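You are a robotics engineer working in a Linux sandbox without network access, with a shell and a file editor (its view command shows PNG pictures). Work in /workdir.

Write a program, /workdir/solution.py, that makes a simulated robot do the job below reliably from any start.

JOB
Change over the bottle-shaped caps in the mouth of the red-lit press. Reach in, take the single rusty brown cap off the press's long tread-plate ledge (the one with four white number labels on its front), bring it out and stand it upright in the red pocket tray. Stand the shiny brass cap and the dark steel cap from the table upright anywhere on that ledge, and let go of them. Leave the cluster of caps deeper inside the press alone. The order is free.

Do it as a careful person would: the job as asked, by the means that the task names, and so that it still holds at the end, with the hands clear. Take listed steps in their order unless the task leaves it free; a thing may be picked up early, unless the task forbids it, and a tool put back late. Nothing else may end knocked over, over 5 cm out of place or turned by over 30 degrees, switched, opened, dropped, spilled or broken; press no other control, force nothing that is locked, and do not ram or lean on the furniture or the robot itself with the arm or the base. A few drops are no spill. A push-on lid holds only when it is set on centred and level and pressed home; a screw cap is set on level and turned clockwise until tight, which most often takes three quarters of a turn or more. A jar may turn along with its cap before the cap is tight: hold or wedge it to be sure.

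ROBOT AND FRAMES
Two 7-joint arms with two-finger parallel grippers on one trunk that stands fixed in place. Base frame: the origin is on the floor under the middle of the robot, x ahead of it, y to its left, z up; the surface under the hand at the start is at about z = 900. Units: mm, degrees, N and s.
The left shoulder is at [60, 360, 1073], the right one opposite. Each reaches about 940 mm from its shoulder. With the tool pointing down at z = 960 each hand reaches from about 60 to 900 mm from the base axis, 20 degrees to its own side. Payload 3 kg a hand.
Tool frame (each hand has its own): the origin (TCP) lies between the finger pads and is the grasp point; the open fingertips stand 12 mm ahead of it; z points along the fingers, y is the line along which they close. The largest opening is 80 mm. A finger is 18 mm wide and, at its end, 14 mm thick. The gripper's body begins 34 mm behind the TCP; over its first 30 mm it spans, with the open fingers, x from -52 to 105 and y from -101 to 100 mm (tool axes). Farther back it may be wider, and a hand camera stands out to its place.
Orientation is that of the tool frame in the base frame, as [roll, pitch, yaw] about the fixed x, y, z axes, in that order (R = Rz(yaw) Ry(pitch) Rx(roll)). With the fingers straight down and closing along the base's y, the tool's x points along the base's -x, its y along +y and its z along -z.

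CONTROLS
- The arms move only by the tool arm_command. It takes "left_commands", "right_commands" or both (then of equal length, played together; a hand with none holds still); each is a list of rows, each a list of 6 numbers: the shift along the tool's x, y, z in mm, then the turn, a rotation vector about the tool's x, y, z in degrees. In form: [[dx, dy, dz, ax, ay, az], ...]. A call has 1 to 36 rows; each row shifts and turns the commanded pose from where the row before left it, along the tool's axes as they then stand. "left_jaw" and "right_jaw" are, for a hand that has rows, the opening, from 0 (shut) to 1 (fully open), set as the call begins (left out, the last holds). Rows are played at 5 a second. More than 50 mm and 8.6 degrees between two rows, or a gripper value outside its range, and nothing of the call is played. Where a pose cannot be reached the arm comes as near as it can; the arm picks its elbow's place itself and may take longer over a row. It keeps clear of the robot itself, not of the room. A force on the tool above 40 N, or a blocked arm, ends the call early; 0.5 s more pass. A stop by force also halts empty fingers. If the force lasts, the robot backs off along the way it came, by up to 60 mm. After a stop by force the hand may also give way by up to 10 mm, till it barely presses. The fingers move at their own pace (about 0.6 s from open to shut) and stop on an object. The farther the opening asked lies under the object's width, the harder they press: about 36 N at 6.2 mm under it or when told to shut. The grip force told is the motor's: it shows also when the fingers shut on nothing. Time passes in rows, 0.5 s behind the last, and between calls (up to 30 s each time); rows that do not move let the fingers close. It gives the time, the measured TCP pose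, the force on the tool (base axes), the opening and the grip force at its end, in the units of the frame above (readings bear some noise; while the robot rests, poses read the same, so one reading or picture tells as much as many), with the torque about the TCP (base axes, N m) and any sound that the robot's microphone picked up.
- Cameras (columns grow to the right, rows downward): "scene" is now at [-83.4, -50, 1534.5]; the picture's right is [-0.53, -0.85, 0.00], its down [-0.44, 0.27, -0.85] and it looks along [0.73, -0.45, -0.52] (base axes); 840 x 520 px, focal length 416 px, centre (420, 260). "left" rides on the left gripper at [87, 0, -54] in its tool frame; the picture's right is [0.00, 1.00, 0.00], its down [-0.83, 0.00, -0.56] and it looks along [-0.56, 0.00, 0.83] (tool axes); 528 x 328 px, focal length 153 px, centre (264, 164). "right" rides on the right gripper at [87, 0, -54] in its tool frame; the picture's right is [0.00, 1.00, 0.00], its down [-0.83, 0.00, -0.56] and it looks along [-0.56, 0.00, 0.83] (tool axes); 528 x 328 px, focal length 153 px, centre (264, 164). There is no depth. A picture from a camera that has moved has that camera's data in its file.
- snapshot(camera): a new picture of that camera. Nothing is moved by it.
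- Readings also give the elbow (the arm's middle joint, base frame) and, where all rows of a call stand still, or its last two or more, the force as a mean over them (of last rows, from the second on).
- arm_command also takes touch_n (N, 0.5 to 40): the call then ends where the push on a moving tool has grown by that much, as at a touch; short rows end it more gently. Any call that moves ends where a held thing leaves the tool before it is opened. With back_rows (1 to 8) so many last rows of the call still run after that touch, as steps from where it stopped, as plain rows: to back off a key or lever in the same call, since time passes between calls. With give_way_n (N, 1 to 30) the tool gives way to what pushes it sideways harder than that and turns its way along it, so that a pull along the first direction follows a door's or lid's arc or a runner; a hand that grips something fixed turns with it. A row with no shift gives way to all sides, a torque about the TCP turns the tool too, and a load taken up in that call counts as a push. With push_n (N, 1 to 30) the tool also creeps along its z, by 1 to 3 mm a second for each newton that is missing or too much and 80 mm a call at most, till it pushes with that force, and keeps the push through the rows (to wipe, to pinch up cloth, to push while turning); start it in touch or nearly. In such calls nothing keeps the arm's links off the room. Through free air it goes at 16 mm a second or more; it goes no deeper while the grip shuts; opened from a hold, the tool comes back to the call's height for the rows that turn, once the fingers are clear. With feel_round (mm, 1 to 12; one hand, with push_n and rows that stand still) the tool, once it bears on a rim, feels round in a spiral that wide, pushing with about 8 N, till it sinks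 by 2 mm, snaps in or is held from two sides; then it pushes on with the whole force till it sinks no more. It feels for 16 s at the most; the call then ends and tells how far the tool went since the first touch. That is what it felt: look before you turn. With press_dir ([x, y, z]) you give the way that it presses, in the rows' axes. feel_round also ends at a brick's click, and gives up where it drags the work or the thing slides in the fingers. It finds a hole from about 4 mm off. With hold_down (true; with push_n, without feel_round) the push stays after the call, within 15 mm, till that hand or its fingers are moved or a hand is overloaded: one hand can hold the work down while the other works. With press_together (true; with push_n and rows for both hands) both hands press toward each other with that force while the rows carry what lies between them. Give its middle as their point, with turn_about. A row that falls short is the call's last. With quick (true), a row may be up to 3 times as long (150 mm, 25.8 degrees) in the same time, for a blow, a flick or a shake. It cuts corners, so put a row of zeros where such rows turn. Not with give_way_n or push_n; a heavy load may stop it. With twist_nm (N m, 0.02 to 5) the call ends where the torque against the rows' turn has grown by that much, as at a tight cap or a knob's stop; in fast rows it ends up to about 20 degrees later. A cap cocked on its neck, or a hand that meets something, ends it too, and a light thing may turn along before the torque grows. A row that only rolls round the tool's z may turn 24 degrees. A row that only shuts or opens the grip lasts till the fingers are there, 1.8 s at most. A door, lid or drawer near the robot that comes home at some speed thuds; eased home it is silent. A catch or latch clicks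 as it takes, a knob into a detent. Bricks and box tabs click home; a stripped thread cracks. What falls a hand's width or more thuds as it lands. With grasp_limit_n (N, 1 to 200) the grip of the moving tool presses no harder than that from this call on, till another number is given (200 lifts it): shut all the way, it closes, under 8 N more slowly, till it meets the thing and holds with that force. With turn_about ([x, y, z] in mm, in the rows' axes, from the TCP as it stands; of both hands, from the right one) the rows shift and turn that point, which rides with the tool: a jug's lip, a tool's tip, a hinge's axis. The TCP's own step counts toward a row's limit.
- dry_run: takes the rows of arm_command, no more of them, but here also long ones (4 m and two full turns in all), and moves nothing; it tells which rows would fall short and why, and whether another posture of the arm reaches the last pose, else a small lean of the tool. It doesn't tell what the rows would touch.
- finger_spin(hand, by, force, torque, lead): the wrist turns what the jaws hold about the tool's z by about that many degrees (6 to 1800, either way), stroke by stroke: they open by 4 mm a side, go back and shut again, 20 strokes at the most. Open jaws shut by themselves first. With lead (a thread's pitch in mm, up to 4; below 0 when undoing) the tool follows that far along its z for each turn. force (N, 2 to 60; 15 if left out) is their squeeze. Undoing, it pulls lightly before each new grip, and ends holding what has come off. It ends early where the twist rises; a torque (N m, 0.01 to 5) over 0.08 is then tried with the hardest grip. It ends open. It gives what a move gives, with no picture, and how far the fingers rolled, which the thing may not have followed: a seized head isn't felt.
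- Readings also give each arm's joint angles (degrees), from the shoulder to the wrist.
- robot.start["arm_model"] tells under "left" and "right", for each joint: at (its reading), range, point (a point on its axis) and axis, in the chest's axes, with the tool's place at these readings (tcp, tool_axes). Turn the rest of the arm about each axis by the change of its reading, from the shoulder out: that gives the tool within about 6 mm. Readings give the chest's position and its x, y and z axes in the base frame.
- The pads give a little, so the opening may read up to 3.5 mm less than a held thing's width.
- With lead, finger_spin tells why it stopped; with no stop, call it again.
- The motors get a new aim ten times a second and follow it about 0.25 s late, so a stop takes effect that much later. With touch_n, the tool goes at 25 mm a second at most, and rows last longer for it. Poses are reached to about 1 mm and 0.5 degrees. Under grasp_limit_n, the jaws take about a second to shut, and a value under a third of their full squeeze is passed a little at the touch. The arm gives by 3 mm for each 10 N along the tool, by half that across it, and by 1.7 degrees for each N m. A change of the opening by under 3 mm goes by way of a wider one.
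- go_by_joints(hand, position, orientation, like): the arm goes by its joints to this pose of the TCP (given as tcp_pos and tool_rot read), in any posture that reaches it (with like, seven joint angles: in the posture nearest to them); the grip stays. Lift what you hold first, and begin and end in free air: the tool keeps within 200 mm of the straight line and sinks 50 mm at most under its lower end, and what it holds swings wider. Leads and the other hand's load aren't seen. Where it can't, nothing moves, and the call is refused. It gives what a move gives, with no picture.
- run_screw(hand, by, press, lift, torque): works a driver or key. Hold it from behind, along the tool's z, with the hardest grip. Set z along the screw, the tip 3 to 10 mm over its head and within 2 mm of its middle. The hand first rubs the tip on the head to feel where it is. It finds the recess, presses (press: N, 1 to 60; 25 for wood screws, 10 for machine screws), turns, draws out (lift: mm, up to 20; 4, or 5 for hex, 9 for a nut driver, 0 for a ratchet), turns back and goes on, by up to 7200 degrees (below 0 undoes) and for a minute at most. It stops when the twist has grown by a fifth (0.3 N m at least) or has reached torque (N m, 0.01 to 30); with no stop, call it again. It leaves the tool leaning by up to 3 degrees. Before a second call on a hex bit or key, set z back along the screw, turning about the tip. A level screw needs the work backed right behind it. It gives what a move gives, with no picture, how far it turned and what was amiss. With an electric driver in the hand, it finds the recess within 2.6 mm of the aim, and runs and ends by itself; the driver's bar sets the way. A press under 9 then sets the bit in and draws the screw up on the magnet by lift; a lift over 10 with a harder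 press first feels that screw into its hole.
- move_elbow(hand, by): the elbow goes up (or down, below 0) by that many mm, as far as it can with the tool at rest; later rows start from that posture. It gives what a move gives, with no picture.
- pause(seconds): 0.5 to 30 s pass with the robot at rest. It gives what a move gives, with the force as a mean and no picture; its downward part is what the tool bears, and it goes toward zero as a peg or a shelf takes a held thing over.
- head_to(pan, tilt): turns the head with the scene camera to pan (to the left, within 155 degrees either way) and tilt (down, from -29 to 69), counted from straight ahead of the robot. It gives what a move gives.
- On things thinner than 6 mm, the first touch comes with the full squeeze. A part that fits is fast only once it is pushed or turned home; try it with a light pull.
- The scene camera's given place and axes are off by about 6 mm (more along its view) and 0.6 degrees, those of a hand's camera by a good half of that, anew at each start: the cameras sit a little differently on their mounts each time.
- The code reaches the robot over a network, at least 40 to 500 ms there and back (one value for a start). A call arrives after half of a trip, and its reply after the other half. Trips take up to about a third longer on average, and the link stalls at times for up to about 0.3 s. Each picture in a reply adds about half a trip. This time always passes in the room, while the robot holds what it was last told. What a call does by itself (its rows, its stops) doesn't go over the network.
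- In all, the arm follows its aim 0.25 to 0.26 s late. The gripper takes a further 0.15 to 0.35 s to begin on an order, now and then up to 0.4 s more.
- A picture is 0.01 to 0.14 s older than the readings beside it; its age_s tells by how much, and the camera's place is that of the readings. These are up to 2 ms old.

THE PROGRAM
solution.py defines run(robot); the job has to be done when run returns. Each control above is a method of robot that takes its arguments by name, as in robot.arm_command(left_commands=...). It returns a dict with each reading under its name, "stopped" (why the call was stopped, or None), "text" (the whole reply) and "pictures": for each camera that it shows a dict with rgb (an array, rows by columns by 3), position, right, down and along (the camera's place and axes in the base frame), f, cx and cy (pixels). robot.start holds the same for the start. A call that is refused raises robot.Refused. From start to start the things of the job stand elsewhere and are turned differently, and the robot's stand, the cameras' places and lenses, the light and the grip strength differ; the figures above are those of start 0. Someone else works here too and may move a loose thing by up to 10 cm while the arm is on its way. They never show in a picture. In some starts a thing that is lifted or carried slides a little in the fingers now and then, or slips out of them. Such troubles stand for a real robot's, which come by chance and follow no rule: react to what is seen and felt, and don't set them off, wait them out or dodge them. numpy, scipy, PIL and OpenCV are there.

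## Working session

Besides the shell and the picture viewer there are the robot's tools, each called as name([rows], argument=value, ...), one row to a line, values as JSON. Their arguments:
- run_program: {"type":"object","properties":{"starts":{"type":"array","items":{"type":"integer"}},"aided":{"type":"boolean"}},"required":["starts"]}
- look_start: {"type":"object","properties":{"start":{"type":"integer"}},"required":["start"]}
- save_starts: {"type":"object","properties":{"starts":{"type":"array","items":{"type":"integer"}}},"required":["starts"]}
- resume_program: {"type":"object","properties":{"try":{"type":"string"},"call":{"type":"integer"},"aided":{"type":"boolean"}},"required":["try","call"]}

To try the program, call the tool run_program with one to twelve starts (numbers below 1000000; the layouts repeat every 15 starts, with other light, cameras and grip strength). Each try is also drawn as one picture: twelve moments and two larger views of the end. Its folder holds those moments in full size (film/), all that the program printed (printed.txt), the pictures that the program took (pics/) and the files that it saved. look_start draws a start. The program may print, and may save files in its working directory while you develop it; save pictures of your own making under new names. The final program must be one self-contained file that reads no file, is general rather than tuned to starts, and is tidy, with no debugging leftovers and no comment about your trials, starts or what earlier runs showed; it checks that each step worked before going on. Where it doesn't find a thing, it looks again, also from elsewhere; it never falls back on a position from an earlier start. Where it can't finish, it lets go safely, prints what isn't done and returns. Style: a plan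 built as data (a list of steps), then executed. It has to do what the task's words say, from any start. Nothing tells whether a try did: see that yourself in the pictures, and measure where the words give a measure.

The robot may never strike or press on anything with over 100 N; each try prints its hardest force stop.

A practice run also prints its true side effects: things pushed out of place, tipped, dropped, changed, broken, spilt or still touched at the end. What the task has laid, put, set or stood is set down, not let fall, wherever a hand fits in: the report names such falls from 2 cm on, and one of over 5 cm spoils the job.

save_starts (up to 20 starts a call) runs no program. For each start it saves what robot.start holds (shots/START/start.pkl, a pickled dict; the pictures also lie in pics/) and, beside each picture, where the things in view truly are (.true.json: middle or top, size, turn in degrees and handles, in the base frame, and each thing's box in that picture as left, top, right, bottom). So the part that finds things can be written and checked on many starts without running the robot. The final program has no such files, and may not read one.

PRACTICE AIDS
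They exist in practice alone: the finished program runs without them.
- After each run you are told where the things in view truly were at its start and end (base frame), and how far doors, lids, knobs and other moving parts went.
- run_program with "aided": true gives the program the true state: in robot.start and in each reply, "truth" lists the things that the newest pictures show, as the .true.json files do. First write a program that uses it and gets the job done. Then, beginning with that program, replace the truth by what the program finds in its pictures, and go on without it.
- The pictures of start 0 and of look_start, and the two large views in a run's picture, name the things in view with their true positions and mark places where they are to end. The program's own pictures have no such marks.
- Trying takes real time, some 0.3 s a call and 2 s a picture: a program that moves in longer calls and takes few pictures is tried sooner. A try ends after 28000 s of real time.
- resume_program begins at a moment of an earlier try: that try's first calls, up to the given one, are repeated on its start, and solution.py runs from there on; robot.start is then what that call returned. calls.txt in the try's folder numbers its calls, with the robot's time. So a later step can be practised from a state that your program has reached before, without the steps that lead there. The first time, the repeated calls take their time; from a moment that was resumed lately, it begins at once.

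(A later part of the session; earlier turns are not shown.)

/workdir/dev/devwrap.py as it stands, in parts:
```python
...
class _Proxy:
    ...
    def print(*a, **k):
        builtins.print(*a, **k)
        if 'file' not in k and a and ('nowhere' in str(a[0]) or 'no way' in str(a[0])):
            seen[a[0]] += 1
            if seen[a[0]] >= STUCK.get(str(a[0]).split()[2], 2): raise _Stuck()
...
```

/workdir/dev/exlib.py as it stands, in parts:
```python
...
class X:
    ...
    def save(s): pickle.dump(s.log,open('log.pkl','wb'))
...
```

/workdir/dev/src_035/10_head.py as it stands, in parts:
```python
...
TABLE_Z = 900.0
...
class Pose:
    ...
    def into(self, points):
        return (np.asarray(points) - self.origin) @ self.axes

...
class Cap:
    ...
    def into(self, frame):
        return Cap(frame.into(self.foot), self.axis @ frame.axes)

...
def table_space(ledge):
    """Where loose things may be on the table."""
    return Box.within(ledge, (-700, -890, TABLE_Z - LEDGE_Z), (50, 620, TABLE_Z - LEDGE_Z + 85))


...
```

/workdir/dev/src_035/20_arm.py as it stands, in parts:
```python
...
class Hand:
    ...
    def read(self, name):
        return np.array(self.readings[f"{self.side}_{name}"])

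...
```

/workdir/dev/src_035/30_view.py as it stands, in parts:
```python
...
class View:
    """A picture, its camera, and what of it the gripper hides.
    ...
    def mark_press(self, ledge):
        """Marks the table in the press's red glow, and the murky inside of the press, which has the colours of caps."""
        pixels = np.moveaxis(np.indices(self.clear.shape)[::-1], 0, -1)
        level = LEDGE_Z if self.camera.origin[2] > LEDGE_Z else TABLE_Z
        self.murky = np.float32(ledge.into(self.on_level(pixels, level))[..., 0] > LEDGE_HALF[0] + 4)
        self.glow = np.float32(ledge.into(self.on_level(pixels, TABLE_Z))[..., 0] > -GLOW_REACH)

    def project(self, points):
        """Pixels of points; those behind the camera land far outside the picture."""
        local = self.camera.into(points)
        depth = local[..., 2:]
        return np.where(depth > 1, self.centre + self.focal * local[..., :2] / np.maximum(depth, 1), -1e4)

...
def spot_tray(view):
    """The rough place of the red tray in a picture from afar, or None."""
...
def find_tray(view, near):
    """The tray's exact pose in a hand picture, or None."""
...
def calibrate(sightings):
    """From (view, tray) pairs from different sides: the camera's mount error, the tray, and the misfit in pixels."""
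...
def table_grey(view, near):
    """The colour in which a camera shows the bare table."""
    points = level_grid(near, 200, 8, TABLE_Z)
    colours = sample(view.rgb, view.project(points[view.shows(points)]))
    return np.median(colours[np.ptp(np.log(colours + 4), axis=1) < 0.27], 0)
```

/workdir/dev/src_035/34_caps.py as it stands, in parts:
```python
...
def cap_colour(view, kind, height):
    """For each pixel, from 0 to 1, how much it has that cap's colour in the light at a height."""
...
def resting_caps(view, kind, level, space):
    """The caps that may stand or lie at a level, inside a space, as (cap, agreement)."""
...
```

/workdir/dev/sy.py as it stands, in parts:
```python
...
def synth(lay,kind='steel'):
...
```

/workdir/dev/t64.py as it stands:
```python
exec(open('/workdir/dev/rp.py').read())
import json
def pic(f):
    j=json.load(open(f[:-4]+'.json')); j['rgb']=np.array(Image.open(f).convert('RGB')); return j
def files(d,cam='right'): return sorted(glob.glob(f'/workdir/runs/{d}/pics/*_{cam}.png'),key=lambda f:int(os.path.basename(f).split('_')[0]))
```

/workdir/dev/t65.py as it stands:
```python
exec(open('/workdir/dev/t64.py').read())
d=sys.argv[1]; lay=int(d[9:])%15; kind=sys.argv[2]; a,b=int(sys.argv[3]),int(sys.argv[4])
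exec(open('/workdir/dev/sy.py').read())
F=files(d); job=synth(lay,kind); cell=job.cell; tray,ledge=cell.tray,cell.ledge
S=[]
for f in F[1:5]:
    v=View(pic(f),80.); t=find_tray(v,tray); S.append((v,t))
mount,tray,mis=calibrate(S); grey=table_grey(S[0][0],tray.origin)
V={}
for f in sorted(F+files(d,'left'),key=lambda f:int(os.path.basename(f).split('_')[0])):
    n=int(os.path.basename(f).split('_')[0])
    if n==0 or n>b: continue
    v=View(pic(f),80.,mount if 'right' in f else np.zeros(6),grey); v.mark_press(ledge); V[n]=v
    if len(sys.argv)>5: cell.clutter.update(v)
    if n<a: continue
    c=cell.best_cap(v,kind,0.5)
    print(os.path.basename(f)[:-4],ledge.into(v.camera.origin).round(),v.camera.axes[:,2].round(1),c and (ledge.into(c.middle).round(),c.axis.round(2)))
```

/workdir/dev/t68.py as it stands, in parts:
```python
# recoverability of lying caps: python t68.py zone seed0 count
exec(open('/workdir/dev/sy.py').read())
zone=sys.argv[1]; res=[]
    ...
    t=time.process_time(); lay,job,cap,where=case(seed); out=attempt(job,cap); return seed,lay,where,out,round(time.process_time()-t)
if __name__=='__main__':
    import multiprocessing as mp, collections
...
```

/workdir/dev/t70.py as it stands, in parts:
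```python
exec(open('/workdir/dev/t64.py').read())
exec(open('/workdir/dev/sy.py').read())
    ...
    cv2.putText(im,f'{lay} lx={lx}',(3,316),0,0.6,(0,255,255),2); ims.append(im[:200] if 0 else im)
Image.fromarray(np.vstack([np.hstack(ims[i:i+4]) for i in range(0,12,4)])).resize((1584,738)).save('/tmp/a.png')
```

run_program(starts=[424,425,426,427,428,429,430,431,432,433,434,435])

```text
start 424: the program ran to its end; ended at 228 s after 103 calls; force stops 0; side effects: none; picture: runs/035_start424/film.png
truly, at the start (base frame, mm): rusty cap middle [895.0, -418.0, 1205.0], turned -116.0 degrees; pocket tray middle [287.0, -430.0, 915.0], turned -90.0 degrees; brass master cap middle [283.0, -273.0, 939.0], turned -45.0 degrees; tread plate ledge top [855.0, -100.0, 1166.0], turned -90.0 degrees; stock steel cap middle [320.0, -11.0, 939.0], turned -152.0 degrees
truly, at the end (base frame, mm): rusty cap middle [318.0, -492.0, 945.0], turned 89.0 degrees; pocket tray middle [287.0, -430.0, 915.0], turned -90.0 degrees; brass master cap middle [827.0, -171.0, 1205.0], turned 55.0 degrees; tread plate ledge top [855.0, -100.0, 1166.0], turned -90.0 degrees; stock steel cap middle [825.0, -323.0, 1205.0], turned -133.0 degrees; right start button middle [485.0, -355.0, 962.0], slid to -0.0 (shut 0.0, open 4.0); scouring sponge middle [467.0, -210.0, 916.0]; pocket tray middle [485.0, -560.0, 915.0], turned -93.0 degrees
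truly, parts that move: right start button slides from 0 (shut) to 4 (open) mm: -0 at the start, -0 to -0 on the way, -0 at the end; gauge plunger slides from 0 (shut) to 32 (open) mm: -0 at the start, -0 to -0 on the way, -0 at the end; parts scale tare button slides from 0 (shut) to 2 (open) mm: -0 at the start, -0 to -0 on the way, -0 at the end; right pin carriage slides from 0 (shut) to 485 (open) mm: 215 at the start, 215 to 215 on the way, 215 at the end; right press ram slides from 0 (shut) to 92 (open) mm: 0.1 at the start, 0.1 to 0.1 on the way, 0.1 at the end; left start button slides from 0 (shut) to 4 (open) mm: -0 at the start, -0 to -0 on the way, -0 at the end
All three caps stand in their places.

start 425: the program ran to its end; ended at 195 s after 102 calls; force stops 0; side effects: none; picture: runs/035_start425/film.png
truly, at the start (base frame, mm): rusty cap middle [829.0, -411.0, 1205.0], turned 97.0 degrees; pocket tray middle [363.0, -430.0, 915.0], turned -90.0 degrees; brass master cap middle [365.0, -223.0, 939.0], turned 78.0 degrees; tread plate ledge top [855.0, -100.0, 1166.0], turned -90.0 degrees; stock steel cap middle [388.0, -112.0, 939.0], turned 34.0 degrees
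truly, at the end (base frame, mm): rusty cap middle [394.0, -493.0, 945.0], turned -8.0 degrees; pocket tray middle [363.0, -430.0, 915.0], turned -90.0 degrees; brass master cap middle [825.0, -198.0, 1205.0], turned 158.0 degrees; tread plate ledge top [855.0, -100.0, 1166.0], turned -90.0 degrees; stock steel cap middle [826.0, -350.0, 1205.0], turned 73.0 degrees; right start button middle [485.0, -355.0, 962.0], slid to -0.0 (shut 0.0, open 4.0); scouring sponge middle [543.0, -210.0, 916.0]; pocket tray middle [561.0, -560.0, 915.0], turned -93.0 degrees
truly, parts that move: right start button slides from 0 (shut) to 4 (open) mm: -0 at the start, -0 to -0 on the way, -0 at the end; gauge plunger slides from 0 (shut) to 32 (open) mm: -0 at the start, -0 to -0 on the way, -0 at the end; parts scale tare button slides from 0 (shut) to 2 (open) mm: -0 at the start, -0 to -0 on the way, -0 at the end; right pin carriage slides from 0 (shut) to 485 (open) mm: 215 at the start, 215 to 215 on the way, 215 at the end; left start button slides from 0 (shut) to 4 (open) mm: -0 at the start, -0 to -0 on the way, -0 at the end
All three caps stand in their places.

start 426: the program ran to its end; ended at 495 s after 274 calls; force stops 0; side effects: none; picture: runs/035_start426/film.png
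truly, at the start (base frame, mm): rusty cap middle [905.0, 313.0, 1205.0], turned -112.0 degrees; pocket tray middle [316.0, 320.0, 915.0], turned -90.0 degrees; brass master cap middle [298.0, 488.0, 939.0], turned 33.0 degrees; tread plate ledge top [905.0, 650.0, 1166.0], turned -90.0 degrees; stock steel cap middle [339.0, 584.0, 939.0], turned -177.0 degrees; gauge plunger middle [295.0, -90.0, 1152.0], slid to -0.0 (shut 0.0, open 32.0)
truly, at the end (base frame, mm): rusty cap middle [347.0, 258.0, 945.0], turned 72.0 degrees; pocket tray middle [316.0, 320.0, 915.0], turned -90.0 degrees; brass master cap middle [875.0, 526.0, 1205.0], turned 72.0 degrees; tread plate ledge top [905.0, 650.0, 1166.0], turned -90.0 degrees; stock steel cap middle [878.0, 376.0, 1205.0], turned -109.0 degrees; right start button middle [535.0, 395.0, 962.0], slid to -0.0 (shut 0.0, open 4.0); scouring sponge middle [496.0, 539.0, 916.0]; pocket tray middle [514.0, 190.0, 915.0], turned -93.0 degrees
truly, parts that move: gauge plunger slides from 0 (shut) to 32 (open) mm: -0 at the start, -0 to -0 on the way, -0 at the end; right start button slides from 0 (shut) to 4 (open) mm: -0 at the start, -0 to -0 on the way, -0 at the end; parts scale tare button slides from 0 (shut) to 2 (open) mm: -0 at the start, -0 to -0 on the way, -0 at the end; right pin carriage slides from 0 (shut) to 485 (open) mm: 215 at the start, 215 to 215 on the way, 215 at the end; left start button slides from 0 (shut) to 4 (open) mm: -0 at the start, -0 to -0 on the way, -0 at the end
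stand the rusty cap in the tray: the fingers are empty
stand the brass cap on the ledge: the fingers are empty
stand the brass cap on the ledge: the fingers are empty
stand the brass cap on the ledge: the fingers are empty
stand the brass cap on the ledge: the fingers are empty
stand the brass cap on the ledge: the fingers are empty
All three caps stand in their places.

start 427: the program ran to its end; ended at 285 s after 158 calls; force stops 0; side effects: none; picture: runs/035_start427/film.png
truly, at the start (base frame, mm): rusty cap middle [872.0, -483.0, 1205.0], turned -59.0 degrees; pocket tray middle [289.0, -480.0, 915.0], turned -90.0 degrees; brass master cap middle [290.0, -297.0, 939.0], turned 167.0 degrees; tread plate ledge top [855.0, -150.0, 1166.0], turned -90.0 degrees; stock steel cap middle [321.0, 18.0, 939.0], turned 143.0 degrees; right start button middle [485.0, -405.0, 962.0], slid to -0.0 (shut 0.0, open 4.0)
truly, at the end (base frame, mm): rusty cap middle [322.0, -543.0, 945.0], turned 159.0 degrees; pocket tray middle [289.0, -480.0, 915.0], turned -90.0 degrees; brass master cap middle [823.0, -176.0, 1205.0], turned -93.0 degrees; tread plate ledge top [855.0, -150.0, 1166.0], turned -90.0 degrees; stock steel cap middle [824.0, -326.0, 1205.0], turned 62.0 degrees; right start button middle [485.0, -405.0, 962.0], slid to -0.0 (shut 0.0, open 4.0); scouring sponge middle [469.0, -260.0, 916.0]; pocket tray middle [487.0, -610.0, 915.0], turned -93.0 degrees
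truly, parts that move: right start button slides from 0 (shut) to 4 (open) mm: -0 at the start, -0 to -0 on the way, -0 at the end; parts scale tare button slides from 0 (shut) to 2 (open) mm: -0 at the start, -0 to -0 on the way, -0 at the end; right pin carriage slides from 0 (shut) to 485 (open) mm: 215 at the start, 215 to 215 on the way, 215 at the end; left start button slides from 0 (shut) to 4 (open) mm: -0 at the start, -0 to -0 on the way, -0 at the end
stand the steel cap on the ledge: the fingers are empty
All three caps stand in their places.

start 428: the program ran to its end; ended at 213 s after 114 calls; force stops 0; side effects: none; picture: runs/035_start428/film.png
truly, at the start (base frame, mm): rusty cap middle [917.0, -368.0, 1205.0], turned -128.0 degrees; pocket tray middle [296.0, -380.0, 915.0], turned -90.0 degrees; brass master cap middle [292.0, -161.0, 939.0], turned -10.0 degrees; tread plate ledge top [905.0, -50.0, 1166.0], turned -90.0 degrees; stock steel cap middle [329.0, 158.0, 939.0], turned -79.0 degrees; left start button middle [535.0, 205.0, 962.0], slid to -0.0 (shut 0.0, open 4.0)
truly, at the end (base frame, mm): rusty cap middle [327.0, -442.0, 945.0], turned 52.0 degrees; pocket tray middle [296.0, -380.0, 915.0], turned -90.0 degrees; brass master cap middle [877.0, -149.0, 1205.0], turned 71.0 degrees; tread plate ledge top [905.0, -50.0, 1166.0], turned -90.0 degrees; stock steel cap middle [877.0, -301.0, 1205.0], turned -78.0 degrees; right start button middle [535.0, -305.0, 962.0], slid to -0.0 (shut 0.0, open 4.0); pocket tray middle [494.0, -510.0, 915.0], turned -93.0 degrees; scouring sponge middle [476.0, -160.0, 916.0]
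truly, parts that move: left start button slides from 0 (shut) to 4 (open) mm: -0 at the start, -0 to -0 on the way, -0 at the end; gauge plunger slides from 0 (shut) to 32 (open) mm: -0 at the start, -0 to -0 on the way, -0 at the end; right start button slides from 0 (shut) to 4 (open) mm: -0 at the start, -0 to -0 on the way, -0 at the end; parts scale tare button slides from 0 (shut) to 2 (open) mm: -0 at the start, -0 to -0 on the way, -0 at the end; right pin carriage slides from 0 (shut) to 485 (open) mm: 215 at the start, 215 to 215 on the way, 215 at the end
All three caps stand in their places.

start 429: the program ran to its end; ended at 1042 s after 614 calls; force stops 0; side effects: cap master tipped; cap master was dropped, not set down; brass master cap was let fall 8 cm into its place; picture: runs/035_start429/film.png
truly, at the start (base frame, mm): rusty cap middle [868.0, -413.0, 1205.0], turned 14.0 degrees; pocket tray middle [338.0, -424.0, 915.0], turned 65.0 degrees; brass master cap middle [342.0, -233.0, 939.0], turned -124.0 degrees; tread plate ledge top [855.0, -100.0, 1166.0], turned -90.0 degrees; stock steel cap middle [360.0, -116.0, 939.0], turned -139.0 degrees; left start button middle [485.0, 155.0, 962.0], slid to -0.0 (shut 0.0, open 4.0)
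truly, at the end (base frame, mm): rusty cap middle [341.0, -495.0, 945.0], turned -116.0 degrees; pocket tray middle [338.0, -424.0, 915.0], turned 65.0 degrees; brass master cap middle [474.0, -299.0, 918.0], turned -106.0 degrees; tread plate ledge top [855.0, -100.0, 1166.0], turned -90.0 degrees; stock steel cap middle [825.0, -348.0, 1205.0], turned -78.0 degrees; right start button middle [485.0, -355.0, 962.0], slid to -0.0 (shut 0.0, open 4.0); scouring sponge middle [532.0, -212.0, 916.0]; pocket tray middle [549.0, -560.0, 915.0], turned -93.0 degrees
truly, parts that move: left start button slides from 0 (shut) to 4 (open) mm: -0 at the start, -0 to -0 on the way, -0 at the end; right start button slides from 0 (shut) to 4 (open) mm: -0 at the start, -0 to -0 on the way, -0 at the end; gauge plunger slides from 0 (shut) to 32 (open) mm: -0 at the start, -0 to -0 on the way, -0 at the end; parts scale tare button slides from 0 (shut) to 2 (open) mm: -0 at the start, -0 to -0 on the way, -0 at the end; right pin carriage slides from 0 (shut) to 485 (open) mm: 215 at the start, 215 to 215 on the way, 215 at the end; right press ram slides from 0 (shut) to 92 (open) mm: 0.1 at the start, 0.1 to 0.1 on the way, 0.1 at the end; left pin carriage slides from 0 (shut) to 485 (open) mm: 0 at the start, 0 to 0 on the way, 0 at the end
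stand the steel cap on the ledge: the fingers are empty
stand the steel cap on the ledge: the fingers are empty
stand the brass cap on the ledge: the fingers are empty
stand the brass cap on the ledge: it is nowhere to be seen
stand the brass cap on the ledge: it is nowhere to be seen
stand the brass cap on the ledge: it is nowhere to be seen
stand the brass cap on the ledge: it is nowhere to be seen
stand the brass cap on the ledge: it is nowhere to be seen
check the brass cap: it is nowhere to be seen
check the brass cap: the cap is not where it was
check the brass cap: it is nowhere to be seen
Not done: the brass cap is not known to stand on the ledge

start 430: the program ran to its end; ended at 179 s after 100 calls; force stops 0; side effects: none; picture: runs/035_start430/film.png
truly, at the start (base frame, mm): rusty cap middle [835.0, -330.0, 1205.0], turned -90.0 degrees; pocket tray middle [279.0, -330.0, 915.0], turned -90.0 degrees; brass master cap middle [267.0, -120.0, 939.0], turned -131.0 degrees; tread plate ledge top [855.0, 0.0, 1166.0], turned -90.0 degrees; stock steel cap middle [311.0, 36.0, 939.0], turned 28.0 degrees; right start button middle [485.0, -255.0, 962.0], slid to -0.0 (shut 0.0, open 4.0)
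truly, at the end (base frame, mm): rusty cap middle [312.0, -393.0, 945.0], turned 134.0 degrees; pocket tray middle [279.0, -330.0, 915.0], turned -90.0 degrees; brass master cap middle [824.0, -99.0, 1205.0], turned -60.0 degrees; tread plate ledge top [855.0, 0.0, 1166.0], turned -90.0 degrees; stock steel cap middle [825.0, -250.0, 1205.0], turned 28.0 degrees; right start button middle [485.0, -255.0, 962.0], slid to -0.0 (shut 0.0, open 4.0); pocket tray middle [477.0, -460.0, 915.0], turned -93.0 degrees; scouring sponge middle [459.0, -110.0, 916.0]
truly, parts that move: right start button slides from 0 (shut) to 4 (open) mm: -0 at the start, -0 to -0 on the way, -0 at the end; gauge plunger slides from 0 (shut) to 32 (open) mm: -0 at the start, -0 to -0 on the way, -0 at the end; right pin carriage slides from 0 (shut) to 485 (open) mm: 215 at the start, 215 to 215 on the way, 215 at the end; parts scale tare button slides from 0 (shut) to 2 (open) mm: -0 at the start, -0 to -0 on the way, -0 at the end; left start button slides from 0 (shut) to 4 (open) mm: -0 at the start, -0 to -0 on the way, -0 at the end
All three caps stand in their places.

start 431: the program ran to its end; ended at 207 s after 101 calls; force stops 0; side effects: none; picture: runs/035_start431/film.png
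truly, at the start (base frame, mm): rusty cap middle [912.0, -269.0, 1205.0], turned 47.0 degrees; pocket tray middle [282.0, -280.0, 915.0], turned -90.0 degrees; brass master cap middle [278.0, -72.0, 939.0], turned -82.0 degrees; tread plate ledge top [905.0, 50.0, 1166.0], turned -90.0 degrees; stock steel cap middle [302.0, 102.0, 939.0], turned 37.0 degrees
truly, at the end (base frame, mm): rusty cap middle [314.0, -342.0, 945.0], turned -119.0 degrees; pocket tray middle [282.0, -280.0, 915.0], turned -90.0 degrees; brass master cap middle [871.0, -51.0, 1205.0], turned -22.0 degrees; tread plate ledge top [905.0, 50.0, 1166.0], turned -90.0 degrees; stock steel cap middle [873.0, -200.0, 1205.0], turned 36.0 degrees; right start button middle [535.0, -205.0, 962.0], slid to -0.0 (shut 0.0, open 4.0); pocket tray middle [480.0, -410.0, 915.0], turned -93.0 degrees; gauge plunger middle [295.0, -690.0, 1152.0], slid to -0.0 (shut 0.0, open 32.0); scouring sponge middle [462.0, -60.0, 916.0]
truly, parts that move: gauge plunger slides from 0 (shut) to 32 (open) mm: -0 at the start, -0 to -0 on the way, -0 at the end; right start button slides from 0 (shut) to 4 (open) mm: -0 at the start, -0 to -0 on the way, -0 at the end; right pin carriage slides from 0 (shut) to 485 (open) mm: 215 at the start, 215 to 215 on the way, 215 at the end; right press ram slides from 0 (shut) to 92 (open) mm: 0.1 at the start, 0.1 to 0.1 on the way, 0.1 at the end; parts scale tare button slides from 0 (shut) to 2 (open) mm: -0 at the start, -0 to -0 on the way, -0 at the end; left start button slides from 0 (shut) to 4 (open) mm: -0 at the start, -0 to -0 on the way, -0 at the end
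All three caps stand in their places.

start 432: the program ran to its end; ended at 211 s after 101 calls; force stops 0; side effects: none; picture: runs/035_start432/film.png
truly, at the start (base frame, mm): rusty cap middle [879.0, -421.0, 1205.0], turned -102.0 degrees; pocket tray middle [377.0, -430.0, 915.0], turned -90.0 degrees; brass master cap middle [347.0, -255.0, 939.0], turned -112.0 degrees; tread plate ledge top [855.0, -100.0, 1166.0], turned -90.0 degrees; stock steel cap middle [406.0, -75.0, 939.0], turned 64.0 degrees; left start button middle [485.0, 155.0, 962.0], slid to -0.0 (shut 0.0, open 4.0)
truly, at the end (base frame, mm): rusty cap middle [346.0, -494.0, 945.0], turned 103.0 degrees; pocket tray middle [377.0, -430.0, 915.0], turned -90.0 degrees; brass master cap middle [825.0, -198.0, 1205.0], turned -12.0 degrees; tread plate ledge top [855.0, -100.0, 1166.0], turned -90.0 degrees; stock steel cap middle [826.0, -348.0, 1205.0], turned 94.0 degrees; right start button middle [485.0, -355.0, 962.0], slid to -0.0 (shut 0.0, open 4.0); scouring sponge middle [557.0, -210.0, 916.0]; pocket tray middle [575.0, -560.0, 915.0], turned -93.0 degrees
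truly, parts that move: left start button slides from 0 (shut) to 4 (open) mm: -0 at the start, -0 to -0 on the way, -0 at the end; right start button slides from 0 (shut) to 4 (open) mm: -0 at the start, -0 to -0 on the way, -0 at the end; parts scale tare button slides from 0 (shut) to 2 (open) mm: -0 at the start, -0 to -0 on the way, -0 at the end; right pin carriage slides from 0 (shut) to 485 (open) mm: 215 at the start, 215 to 215 on the way, 215 at the end; right press ram slides from 0 (shut) to 92 (open) mm: 0.1 at the start, 0.1 to 0.1 on the way, 0.1 at the end
All three caps stand in their places.

start 433: the program ran to its end; ended at 256 s after 148 calls; force stops 0; side effects: none; picture: runs/035_start433/film.png
truly, at the start (base frame, mm): rusty cap middle [867.0, -273.0, 1205.0], turned -105.0 degrees; pocket tray middle [325.0, -280.0, 915.0], turned -90.0 degrees; brass master cap middle [289.0, -107.0, 939.0], turned 159.0 degrees; tread plate ledge top [905.0, 50.0, 1166.0], turned -90.0 degrees; stock steel cap middle [335.0, 203.0, 939.0], turned -154.0 degrees; left start button middle [535.0, 305.0, 962.0], slid to -0.0 (shut 0.0, open 4.0)
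truly, at the end (base frame, mm): rusty cap middle [356.0, -344.0, 945.0], turned 87.0 degrees; pocket tray middle [325.0, -280.0, 915.0], turned -90.0 degrees; brass master cap middle [875.0, -49.0, 1205.0], turned -121.0 degrees; tread plate ledge top [905.0, 50.0, 1166.0], turned -90.0 degrees; stock steel cap middle [875.0, -198.0, 1205.0], turned 68.0 degrees; right start button middle [535.0, -205.0, 962.0], slid to -0.0 (shut 0.0, open 4.0); pocket tray middle [523.0, -410.0, 915.0], turned -93.0 degrees; gauge plunger middle [295.0, -690.0, 1152.0], slid to -0.0 (shut 0.0, open 32.0); scouring sponge middle [505.0, -60.0, 916.0]
truly, parts that move: left start button slides from 0 (shut) to 4 (open) mm: -0 at the start, -0 to -0 on the way, -0 at the end; gauge plunger slides from 0 (shut) to 32 (open) mm: -0 at the start, -0 to -0 on the way, -0 at the end; right start button slides from 0 (shut) to 4 (open) mm: -0 at the start, -0 to -0 on the way, -0 at the end; parts scale tare button slides from 0 (shut) to 2 (open) mm: -0 at the start, -0 to -0 on the way, -0 at the end; right pin carriage slides from 0 (shut) to 485 (open) mm: 215 at the start, 215 to 215 on the way, 215 at the end
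stand the steel cap on the ledge: stopped in row 8 (right hand): the held thing left the tool; the commanded pose is now the measured one
stand the steel cap on the ledge: the fingers are empty
stand the steel cap on the ledge: the fingers are empty
All three caps stand in their places.

start 434: the program ran to its end; ended at 447 s after 242 calls; force stops 0; side effects: none; picture: runs/035_start434/film.png
truly, at the start (base frame, mm): rusty cap middle [875.0, -361.0, 1205.0], turned 91.0 degrees; pocket tray middle [369.0, -380.0, 915.0], turned -90.0 degrees; brass master cap middle [368.0, -216.0, 939.0], turned -4.0 degrees; tread plate ledge top [855.0, -50.0, 1166.0], turned -90.0 degrees; stock steel cap middle [385.0, -87.0, 939.0], turned 51.0 degrees
truly, at the end (base frame, mm): rusty cap middle [338.0, -442.0, 945.0], turned -66.0 degrees; pocket tray middle [369.0, -380.0, 915.0], turned -90.0 degrees; brass master cap middle [827.0, -449.0, 1205.0], turned -18.0 degrees; tread plate ledge top [855.0, -50.0, 1166.0], turned -90.0 degrees; stock steel cap middle [827.0, -299.0, 1205.0], turned 75.0 degrees; right start button middle [485.0, -305.0, 962.0], slid to -0.0 (shut 0.0, open 4.0); pocket tray middle [567.0, -510.0, 915.0], turned -93.0 degrees; scouring sponge middle [549.0, -160.0, 916.0]
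truly, parts that move: gauge plunger slides from 0 (shut) to 32 (open) mm: -0 at the start, -0 to -0 on the way, -0 at the end; right start button slides from 0 (shut) to 4 (open) mm: -0 at the start, -0 to -0 on the way, -0 at the end; parts scale tare button slides from 0 (shut) to 2 (open) mm: -0 at the start, -0 to -0 on the way, -0 at the end; right pin carriage slides from 0 (shut) to 485 (open) mm: 215 at the start, 215 to 215 on the way, 215 at the end; right press ram slides from 0 (shut) to 92 (open) mm: 0.1 at the start, 0.1 to 0.1 on the way, 0.1 at the end; left start button slides from 0 (shut) to 4 (open) mm: -0 at the start, -0 to -0 on the way, -0 at the end
stand the steel cap on the ledge: stopped in row 7 (right hand): the held thing left the tool; the commanded pose is now the measured one
stand the steel cap on the ledge: the fingers are empty
stand the brass cap on the ledge: the fingers are empty
stand the brass cap on the ledge: the fingers are empty
stand the brass cap on the ledge: stopped in row 5 (right hand): the held thing left the tool; the commanded pose is now the measured one
stand the brass cap on the ledge: the fingers are empty
All three caps stand in their places.

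start 435: the program ran to its end; ended at 216 s after 104 calls; force stops 0; side effects: none; picture: runs/035_start435/film.png
truly, at the start (base frame, mm): rusty cap middle [953.0, -471.0, 1205.0], turned -89.0 degrees; pocket tray middle [415.0, -480.0, 915.0], turned -90.0 degrees; brass master cap middle [376.0, -324.0, 939.0], turned 42.0 degrees; tread plate ledge top [905.0, -150.0, 1166.0], turned -90.0 degrees; stock steel cap middle [418.0, -185.0, 939.0], turned 136.0 degrees; left start button middle [535.0, 105.0, 962.0], slid to -0.0 (shut 0.0, open 4.0)
truly, at the end (base frame, mm): rusty cap middle [447.0, -542.0, 945.0], turned 86.0 degrees; pocket tray middle [415.0, -480.0, 915.0], turned -90.0 degrees; brass master cap middle [875.0, -199.0, 1205.0], turned 143.0 degrees; tread plate ledge top [905.0, -150.0, 1166.0], turned -90.0 degrees; stock steel cap middle [874.0, -350.0, 1205.0], turned -164.0 degrees; right start button middle [535.0, -405.0, 962.0], slid to -0.0 (shut 0.0, open 4.0); scouring sponge middle [595.0, -260.0, 916.0]; pocket tray middle [613.0, -610.0, 915.0], turned -93.0 degrees
truly, parts that move: left start button slides from 0 (shut) to 4 (open) mm: -0 at the start, -0 to -0 on the way, -0 at the end; right start button slides from 0 (shut) to 4 (open) mm: -0 at the start, -0 to -0 on the way, -0 at the end; gauge plunger slides from 0 (shut) to 32 (open) mm: -0 at the start, -0 to -0 on the way, -0 at the end; parts scale tare button slides from 0 (shut) to 2 (open) mm: -0 at the start, -0 to -0 on the way, -0 at the end; right pin carriage slides from 0 (shut) to 485 (open) mm: 215 at the start, 215 to 215 on the way, 215 at the end; right press ram slides from 0 (shut) to 92 (open) mm: 0.1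 at the start, 0.1 to 0.1 on the way, 0.1 at the end
All three caps stand in their places.
```

```bash
cd /workdir/dev; export OMP_NUM_THREADS=1; cat src/34_caps.py | sed -n 1,195p
```

```text
# -------------------------------------------------------------------- caps

CAP_PROFILE = np.array([(0, 50, 54, 58, 61, 62.5, 64, 64.5, 78),      # heights, and the radii there
                        (18.2, 18.2, 17, 14.5, 11, 9, 9, 7, 7)])
CAP_PARTS = [(4.0, 63.0), (62.0, 78.0)]
# How far inside the outlines of body and neck their colour ends; the steel cap's neck is bare, bright metal.
COLOUR_INSETS = {"rusty": (0.0, 0.0), "brass": (0.5, 0.5), "steel": (1.5, -1.0)}
BORE_RADIUS = 2.6
NECK_RADIUS = 7.0
RESTING_BONUS = 0.04    # a cap that stands or lies flat is likelier than one that leans on something

# The ways in which a cap's pose may be varied in a fit: shifts and turns, by columns.
SLIDES = np.eye(6)[:, :2]
SLIDES_AND_SWIVELS = np.eye(6)[:, [0, 1, 5]]
MOVES_FREELY = np.eye(6)


def tints(view):
    """Red over green, green over blue, and brightness, as logarithms and against the table's grey."""
    red, green, blue = np.moveaxis(np.log((blur(view.rgb, 0.7) + 4) / (view.grey + 4)), -1, 0)
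    return red - green, green - blue, green


def cap_colour(view, kind, height):
    """For each pixel, from 0 to 1, how much it has that cap's colour in the light at a height."""
    red, yellow, bright = tints(view)
    on_ledge = height > LEDGE_Z - 50
    glow = 0.0 if on_ledge else view.glow
    if kind == "rusty":
        return (ramp(yellow - 0.08 * red, 0.11, 0.19) * ramp(red - yellow, -0.08, 0.0)
                * ramp(red - 0.6 * glow, 1.1, 0.9) * ramp(yellow, 0.8, 0.7) * ramp(bright - 0.5 * red, -0.2, -0.4))
    if kind == "brass":
        return ramp(yellow - 0.3 * red, 0.22, 0.42) * ramp(yellow - 0.4 * red, 1.3, 1.1) * ramp(red, -0.15, -0.05)
    dark_or_olive = np.maximum(ramp(bright, -0.15, -0.35), ramp(yellow - np.abs(red), 0.09, 0.15) * (bright < 0.5))
    return (ramp(yellow - 0.1 * red, 0.11, 0.19) * ramp(yellow, 0.45, 0.38)
            * ramp(red, -0.22, -0.12) * ramp(red - 0.9 * (glow + on_ledge), 0.4, 0.2) * dark_or_olive)


def varied(cap, twist):
    return Cap.around(cap.middle + twist[:3], Rotation.from_rotvec(twist[3:], degrees=True).apply(cap.axis))


class Patch:
    """Rays of a view through a square around a place, and how much of a cap's colour each one meets."""

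    def __init__(self, view, kind, middle, reach=66.0, step=3.0):
        self.view, self.eye, self.bare_neck = view, view.camera.origin, kind == "steel"
        self.insets = np.array(COLOUR_INSETS[kind])[:, None]
        ahead = unit(middle - self.eye)
        right = unit(np.cross(view.camera.axes[:, 1], ahead))
        points = middle + level_grid((0, 0), reach, step, 0)[..., :2] @ [right, np.cross(ahead, right)]
        colour = sample(cap_colour(view, kind, middle[2]), view.project(points))
        if not self.bare_neck:
            colour = cv2.morphologyEx(colour, cv2.MORPH_CLOSE, cv2.getStructuringElement(cv2.MORPH_ELLIPSE, (5, 5)))
        shown = view.shows(points)
        self.rays, self.colour = unit(points[shown] - self.eye), colour[shown]
        self.trust = 1 - 0.75 * sample(view.murky, view.project(points[shown]))

    def outlines(self, cap, softness):
        """How much each ray lies within the outlines of the body and of the neck."""
        eye = self.eye - cap.foot
        ranges = (self.rays @ (cap.middle - self.eye))[:, None] + np.linspace(-42, 42, 29)
        height = eye @ cap.axis + ranges * (self.rays @ cap.axis)[:, None]
        radial = np.sqrt(np.abs(eye @ eye + ranges * (ranges + 2 * (self.rays @ eye)[:, None]) - height ** 2))
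        beside = radial - np.interp(height, *CAP_PROFILE)
        gaps = [np.maximum(beside, np.maximum(low - height, height - high)).min(1) for low, high in CAP_PARTS]
        return 0.5 - 0.5 * np.tanh((np.array(gaps) + self.insets) / softness)

    def expected(self, cap, softness):
        """The colour that each ray would meet on this cap."""
        body, neck = self.outlines(cap, softness)
        if not self.bare_neck:
            return np.maximum(body, neck)
        return body * (1 - neck) if (self.eye - cap.top) @ cap.axis > 0 else body

    def errors(self, cap, softness):
        """Colour that is missing within the cap's outline, and (below zero) colour that is found outside it."""
        errors = self.expected(cap, softness) - self.colour
        return np.where(errors > 0, errors, errors * self.trust)

    def agreement(self, cap):
        """1 where the cap's outline holds all of the colour and nothing else."""
        expected = self.expected(cap, 1.0)
        both = np.minimum(expected, self.colour)
        return 2 * both.sum() / ((expected + both + self.trust * (self.colour - both)).sum() + 5)

    def merit(self, cap):
        """The agreement, and a bonus if a bare neck stands out from what is beside it: that tells neck from foot."""
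        across = np.outer((-4, -2, 0, 2, 4, -12, 12), unit(np.cross(cap.axis, cap.middle - self.eye)))
        points = cap.foot + np.outer(range(66, 77, 2), cap.axis)[:, None] + across
        colours = np.log(sample(self.view.rgb, self.view.project(points)) + 4)
        contrast = np.abs(colours[:, :5, None] - colours[:, None, 5:]).max(-1).min(-1).mean(-1)
        in_sight = self.view.shows(points).all(1) * np.sqrt(1 - (cap.axis @ unit(cap.middle - self.eye)) ** 2)
        return self.agreement(cap) + 0.3 * np.mean(np.minimum(contrast, 0.6) * in_sight) * self.bare_neck


def fit_cap(patches, cap, freedoms, softnesses=(8, 6, 4, 3, 2, 1.5, 1.5)):
    """The cap's pose that best explains the patches, and the poorest agreement among them."""
    def errors(trial, softness):
        return np.concatenate([patch.errors(trial, softness) for patch in patches])

    for softness in softnesses:
        now = errors(cap, softness)
        slopes = np.column_stack([(errors(varied(cap, 0.3 * way), softness) - now) / 0.3 for way in freedoms.T])
        weighted = slopes * np.where(now > 0, 0.5, 1.0)[:, None]
        change = np.linalg.solve(weighted.T @ slopes + 2e-3 * np.eye(freedoms.shape[1]), weighted.T @ now)
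        cap = varied(cap, -freedoms @ change)
    return cap, min(patch.agreement(cap) for patch in patches)


def blobs(colour):
    """The middle pixels and areas of the spots of a colour."""
    count, _, stats, middles = cv2.connectedComponentsWithStats(np.uint8(blur(colour, 1.5) > 0.5))
    return [(middles[k], stats[k, cv2.CC_STAT_AREA]) for k in range(1, count)]


def resting_caps(view, kind, level, space):
    """The caps that may stand or lie at a level, inside a space, as (cap, agreement)."""
    found, colour = [], cap_colour(view, kind, level)
    for pixel, area in blobs(colour * view.clear * (1 - view.murky)):
        middle = view.on_level(pixel, level + 25)
        local = view.camera.into(middle)
        size = area * local[2] ** 3 / np.linalg.norm(local) / view.focal ** 2
        if space.distance(middle) > 0 or not 200 < size < 4500:
            continue
        patches = [Patch(view, kind, middle, step=4.0)]
        found.append(fit_cap(patches, Cap(view.on_level(pixel, level + 34) - 34 * UP, UP), SLIDES))
        lying = view.on_level(pixel, level + CAP_RADIUS)
        guesses = [Cap(lying - 32 * heading(yaw), heading(yaw)) for yaw in range(0, 360, 20)]
        guess = max(guesses, key=patches[0].agreement)
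        found += [fit_cap(patches, start, SLIDES_AND_SWIVELS) for start in (guess, Cap(guess.top, -guess.axis))]
    return found


def cap_from_views(views, kind, near):
    """The pose, however it leans, of a cap that was seen from several sides, and the agreement."""
    patches = [Patch(view, kind, near.middle, step=2.5) for view in views]

    def fitted(middle, axis, freedoms, bonus=0.0):
        cap, agreement = fit_cap(patches, Cap.around(middle, axis), freedoms)
        return bonus + np.mean([patch.merit(cap) for patch in patches]), cap, agreement

    axes = [near.axis, -near.axis] + [unit(heading(yaw) + 0.3 * UP) for yaw in range(0, 360, 90)]
    free = max((fitted(near.middle, axis, MOVES_FREELY) for axis in axes), key=itemgetter(0))
    flat = heading(azimuth_of(free[1].axis))
    floor = free[1].middle * LEVEL + UP * (LEDGE_Z if near.middle[2] > LEDGE_Z else TABLE_Z)
    resting = [fitted(floor + CAP_RADIUS * UP, way * flat, SLIDES_AND_SWIVELS, RESTING_BONUS) for way in (1, -1)]
    resting.append(fitted(floor + CAP_HEIGHT / 2 * UP, UP, SLIDES, RESTING_BONUS))
    return max(resting + [free], key=itemgetter(0))[1:]


def find_top(view, cap, sideways, lengthways=0.0):
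    """The middle of a cap's top face, seen from close above, by the rims of its bore and neck; or None.

    It is looked for within so many mm of where cap has it, across and along the line of sight.
    """
    bright = np.log(blur(view.rgb.mean(-1), 0.5) + 8)
    top = cap.top
    sight = unit(top - view.camera.origin)
    across = unit(np.cross(cap.axis, view.camera.axes[:, 1]))
    face = np.array([across, np.cross(cap.axis, across)])
    spokes = np.array([heading(angle)[:2] for angle in range(0, 360, 15)]) @ face

    def step_at(tops, radius):
        inner, outer = (sample(bright, view.project(tops[:, None] + spokes * (radius + d))) for d in (-0.45, 0.45))
        return np.tanh((outer - inner) / 0.25)

    for reach, depth, step in ((sideways, lengthways, 0.5), (0.6, 0.0, 0.1)):
        flat = level_grid((0, 0), reach, step, 0)[..., :2].reshape(-1, 2) @ face
        tops = np.vstack([top + flat + sight * d for d in np.arange(0, depth + 1, 5.0)])
        bore, rim = step_at(tops, BORE_RADIUS).mean(1), np.abs(step_at(tops, NECK_RADIUS)).mean(1)
        best = np.argmax(bore + rim)
        top = tops[best]
    if bore[best] < 0.6 or rim[best] < 0.4:
        return None
    sight = top - view.camera.origin
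    return top - sight * ((top - cap.top) @ cap.axis) / (sight @ cap.axis)


def held_cap(view, kind, tool, before):
    """Where a cap sits in the fingers, given where it sat before (both in the tool frame); or None."""
    cap = before.out_of(tool)
    top = find_top(view, cap, 4)
    if top is not None and abs((top - cap.top) @ np.cross(tool.axes[:, 1], cap.axis)) < 1.8:
        return cap.shifted(top - cap.top).into(tool)
    top = find_top(view, cap, 16, 20)
    if top is None:
        return None
    patch = Patch(view, kind, cap.foot + 50 * cap.axis, 40, 1.5)
    sight = unit(top - view.camera.origin)
    axes = Rotation.from_rotvec(np.outer(np.arange(-39, 40, 3), tool.axes[:, 1]), degrees=True).apply(cap.axis)
    slid = [Cap(top + sight * depth - axis * CAP_HEIGHT, axis) for depth in range(-4, 29, 2) for axis in axes]
    return max(slid, key=patch.agreement).into(tool)
```

```bash
cd /workdir/dev; export OMP_NUM_THREADS=1; timeout 500 python t65.py 035_start429 brass 170 330
```

```text
173_right [-371. -392.   95.] [ 0.1  0.  -1. ] None
176_right [-495.  226.   68.] [ 0.2 -0.  -1. ] (array([-390., -197., -227.]), array([0., 0., 1.]))
181_right [-382.  201.   95.] [ 0.1  0.  -1. ] (array([-389., -202., -227.]), array([0., 0., 1.]))
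184_right [-272.   32.  -39.] [ 0.5 -0.1 -0.8] None
190_right [ -87. -146.  256.] [ 0. -0. -1.] None
194_right [-488. -585.   68.] [ 0.2  0.  -1. ] None
197_right [-413. -141.  -46.] [ 0.  -0.1 -1. ] None
201_right [-220. -134.  -39.] [ 0.4 -0.3 -0.8] None
205_right [-89. 134. 255.] [ 0.  0. -1.] None
208_right [ -82. -414.  255.] [ 0. -0. -1.] None
212_right [-357. -584.   95.] [ 0.1 -0.1 -1. ] None
218_right [-266. -585.  -38.] [ 0.5  0.1 -0.8] None
224_right [-436. -549.   67.] [ 0.3  0.  -1. ] None
227_right [-267. -485.  -39.] [ 0.5  0.1 -0.8] None
231_right [-488. -485.   67.] [ 0.2 -0.  -1. ] None
234_right [-360. -185.   95.] [ 0.1 -0.1 -1. ] None
238_right [ -84. -315.  255.] [ 0. -0. -1.] None
242_right [-259. -101.  -39.] [ 0.5 -0.2 -0.8] None
246_right [-491. -205.   68.] [ 0.2 -0.  -1. ] None
251_right [-88. -47. 256.] [ 0.  0. -1.] None
254_right [-381.   51.   95.] [ 0.1  0.  -1. ] (array([-379., -200., -248.]), array([ 0.95, -0.3 ,  0.  ]))
257_right [-276.   94.  -39.] [ 0.5  0.  -0.8] None
261_right [-494.   75.   67.] [ 0.2  0.  -1. ] None
266_right [-133.  233.  240.] [ 0.2  0.  -1. ] None
269_right [-383.  301.   96.] [ 0.1  0.  -1. ] (array([-397., -195., -227.]), array([0., 0., 1.]))
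272_right [-403. -180.  -14.] [-0.1  0.1 -1. ] None
276_right [-497.  324.   67.] [ 0.2 -0.  -1. ] (array([-379., -200., -227.]), array([0., 0., 1.]))
282_right [-500.  421.   67.] [ 0.2 -0.1 -1. ] None
285_right [-495.  176.   67.] [ 0.2 -0.  -1. ] (array([-395., -194., -227.]), array([0., 0., 1.]))
289_right [-384.  401.   96.] [ 0.1  0.  -1. ] None
292_right [-382.  152.   95.] [ 0.1 -0.  -1. ] (array([-390., -202., -227.]), array([0., 0., 1.]))
296_right [-172.  308.  217.] [ 0.4  0.1 -0.9] None
299_right [-277.  193.  -39.] [ 0.5  0.  -0.8] None
303_right [-492. -105.   67.] [ 0.2  0.  -1. ] None
307_right [-88.  53. 255.] [ 0.  0. -1.] None
311_right [-371. -105.   95.] [ 0.1 -0.  -1. ] None
314_right [-271.  -38.  -39.] [ 0.5 -0.1 -0.8] None
319_right [ -86. -226.  255.] [ 0. -0. -1.] None
323_right [-490. -384.   67.] [ 0.2 -0.  -1. ] None
328_right [-259. -423.  -39.] [ 0.5  0.2 -0.8] None
```

```bash
cd /workdir/dev; export OMP_NUM_THREADS=1; cat > t76.py <<'E'
exec(open('/workdir/dev/t64.py').read())
exec(open('/workdir/dev/sy.py').read())
def unaided(d,kind,nums):
    lay=int(d[9:])%15; F=files(d,'left' if lay==6 else 'right'); job=synth(lay,kind); cell=job.cell; tray,ledge=cell.tray,cell.ledge
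    tray=spot_tray(View(pic(sorted(glob.glob(f'/workdir/runs/{d}/pics/*_scene.png'))[-1]))) or tray
    S=[]
    for f in F[1:5]:
        v=View(pic(f),80.); tray=find_tray(v,tray); S.append((v,tray))
    mount,tray,mis=calibrate(S); grey=table_grey(S[0][0],tray.origin); cell.tray=tray; V={}
    for f in F:
        n=int(os.path.basename(f).split('_')[0])
        if n in nums: V[n]=View(pic(f),80.,mount,grey); V[n].mark_press(ledge)
    return job,V
def crops(V,kind,at,size=45):
    ims=[]
    for n,v in V.items():
        u=v.project(at[None])[0]; M=np.array([[3,0,135-3*u[0]],[0,3,135-3*u[1]]],float)
        a=cv2.warpAffine(np.uint8(v.rgb),M,(270,270),flags=cv2.INTER_CUBIC); b=cv2.warpAffine(np.uint8(cap_colour(v,kind,at[2])*255),M,(270,270))
        cv2.putText(a,str(n),(3,16),0,0.6,(0,255,255),2); ims.append(np.vstack([a,np.dstack([b]*3)]))
    while len(ims)%6: ims.append(ims[0]*0)
    Image.fromarray(np.vstack([np.hstack(ims[i:i+6]) for i in range(0,len(ims),6)])).save('/tmp/a.png')
if __name__=='__main__' and sys.argv[0]=='t76.py':
    job,V=unaided('035_start429','brass',(176,181,197,234,246,254,261,272,285,303,311,323))
    at=np.array([474,-299,918.]); crops(V,'brass',at)
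    for n,v in V.items():
        print(n,[(job.cell.ledge.into(c.middle).round()[:2].tolist(),c.axis.round(1).tolist(),round(a,2)) for c,a in resting_caps(v,'brass',TABLE_Z,table_space(job.cell.ledge)) if np.linalg.norm(c.middle-at)<90])
E
python t76.py
```

```text
176 [([-390.0, -197.0], [0.0, 0.0, 1.0], np.float64(0.54)), ([-373.0, -222.0], [0.8, 0.6, 0.0], np.float64(0.51)), ([-379.0, -225.0], [-0.8, -0.7, 0.0], np.float64(0.52))]
181 [([-389.0, -202.0], [0.0, 0.0, 1.0], np.float64(0.55)), ([-379.0, -215.0], [0.9, 0.4, 0.0], np.float64(0.54)), ([-388.0, -220.0], [-0.7, -0.7, 0.0], np.float64(0.54))]
197 [([-383.0, -200.0], [0.0, 0.0, 1.0], np.float64(0.43)), ([-367.0, -217.0], [1.0, -0.2, 0.0], np.float64(0.5)), ([-376.0, -214.0], [-0.9, 0.4, 0.0], np.float64(0.52))]
234 []
246 [([-382.0, -211.0], [0.0, 0.0, 1.0], np.float64(0.42)), ([-386.0, -219.0], [-0.5, -0.9, 0.0], np.float64(0.52)), ([-385.0, -222.0], [0.4, 0.9, 0.0], np.float64(0.47))]
254 [([-382.0, -201.0], [0.0, 0.0, 1.0], np.float64(0.51)), ([-384.0, -201.0], [-0.9, 0.4, 0.0], np.float64(0.55)), ([-379.0, -200.0], [1.0, -0.3, 0.0], np.float64(0.59)), ([-395.0, -220.0], [0.0, 0.0, 1.0], np.float64(0.49)), ([-398.0, -248.0], [-0.0, -1.0, 0.0], np.float64(0.46)), ([-398.0, -247.0], [0.1, 1.0, 0.0], np.float64(0.41))]
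261 [([-396.0, -197.0], [0.0, 0.0, 1.0], np.float64(0.5)), ([-378.0, -217.0], [0.5, 0.9, 0.0], np.float64(0.46)), ([-384.0, -222.0], [-0.5, -0.9, 0.0], np.float64(0.49))]
272 []
285 [([-395.0, -194.0], [0.0, 0.0, 1.0], np.float64(0.53)), ([-378.0, -205.0], [1.0, 0.1, 0.0], np.float64(0.57)), ([-384.0, -212.0], [-0.8, -0.6, 0.0], np.float64(0.52)), ([-356.0, -209.0], [0.0, 0.0, 1.0], np.float64(0.47)), ([-354.0, -267.0], [-1.0, 0.0, 0.0], np.float64(0.35)), ([-352.0, -261.0], [1.0, -0.2, 0.0], np.float64(0.35))]
303 [([-388.0, -207.0], [0.0, 0.0, 1.0], np.float64(0.47)), ([-381.0, -218.0], [0.4, 0.9, 0.0], np.float64(0.54)), ([-384.0, -219.0], [-0.5, -0.9, 0.0], np.float64(0.55))]
311 []
323 []
```

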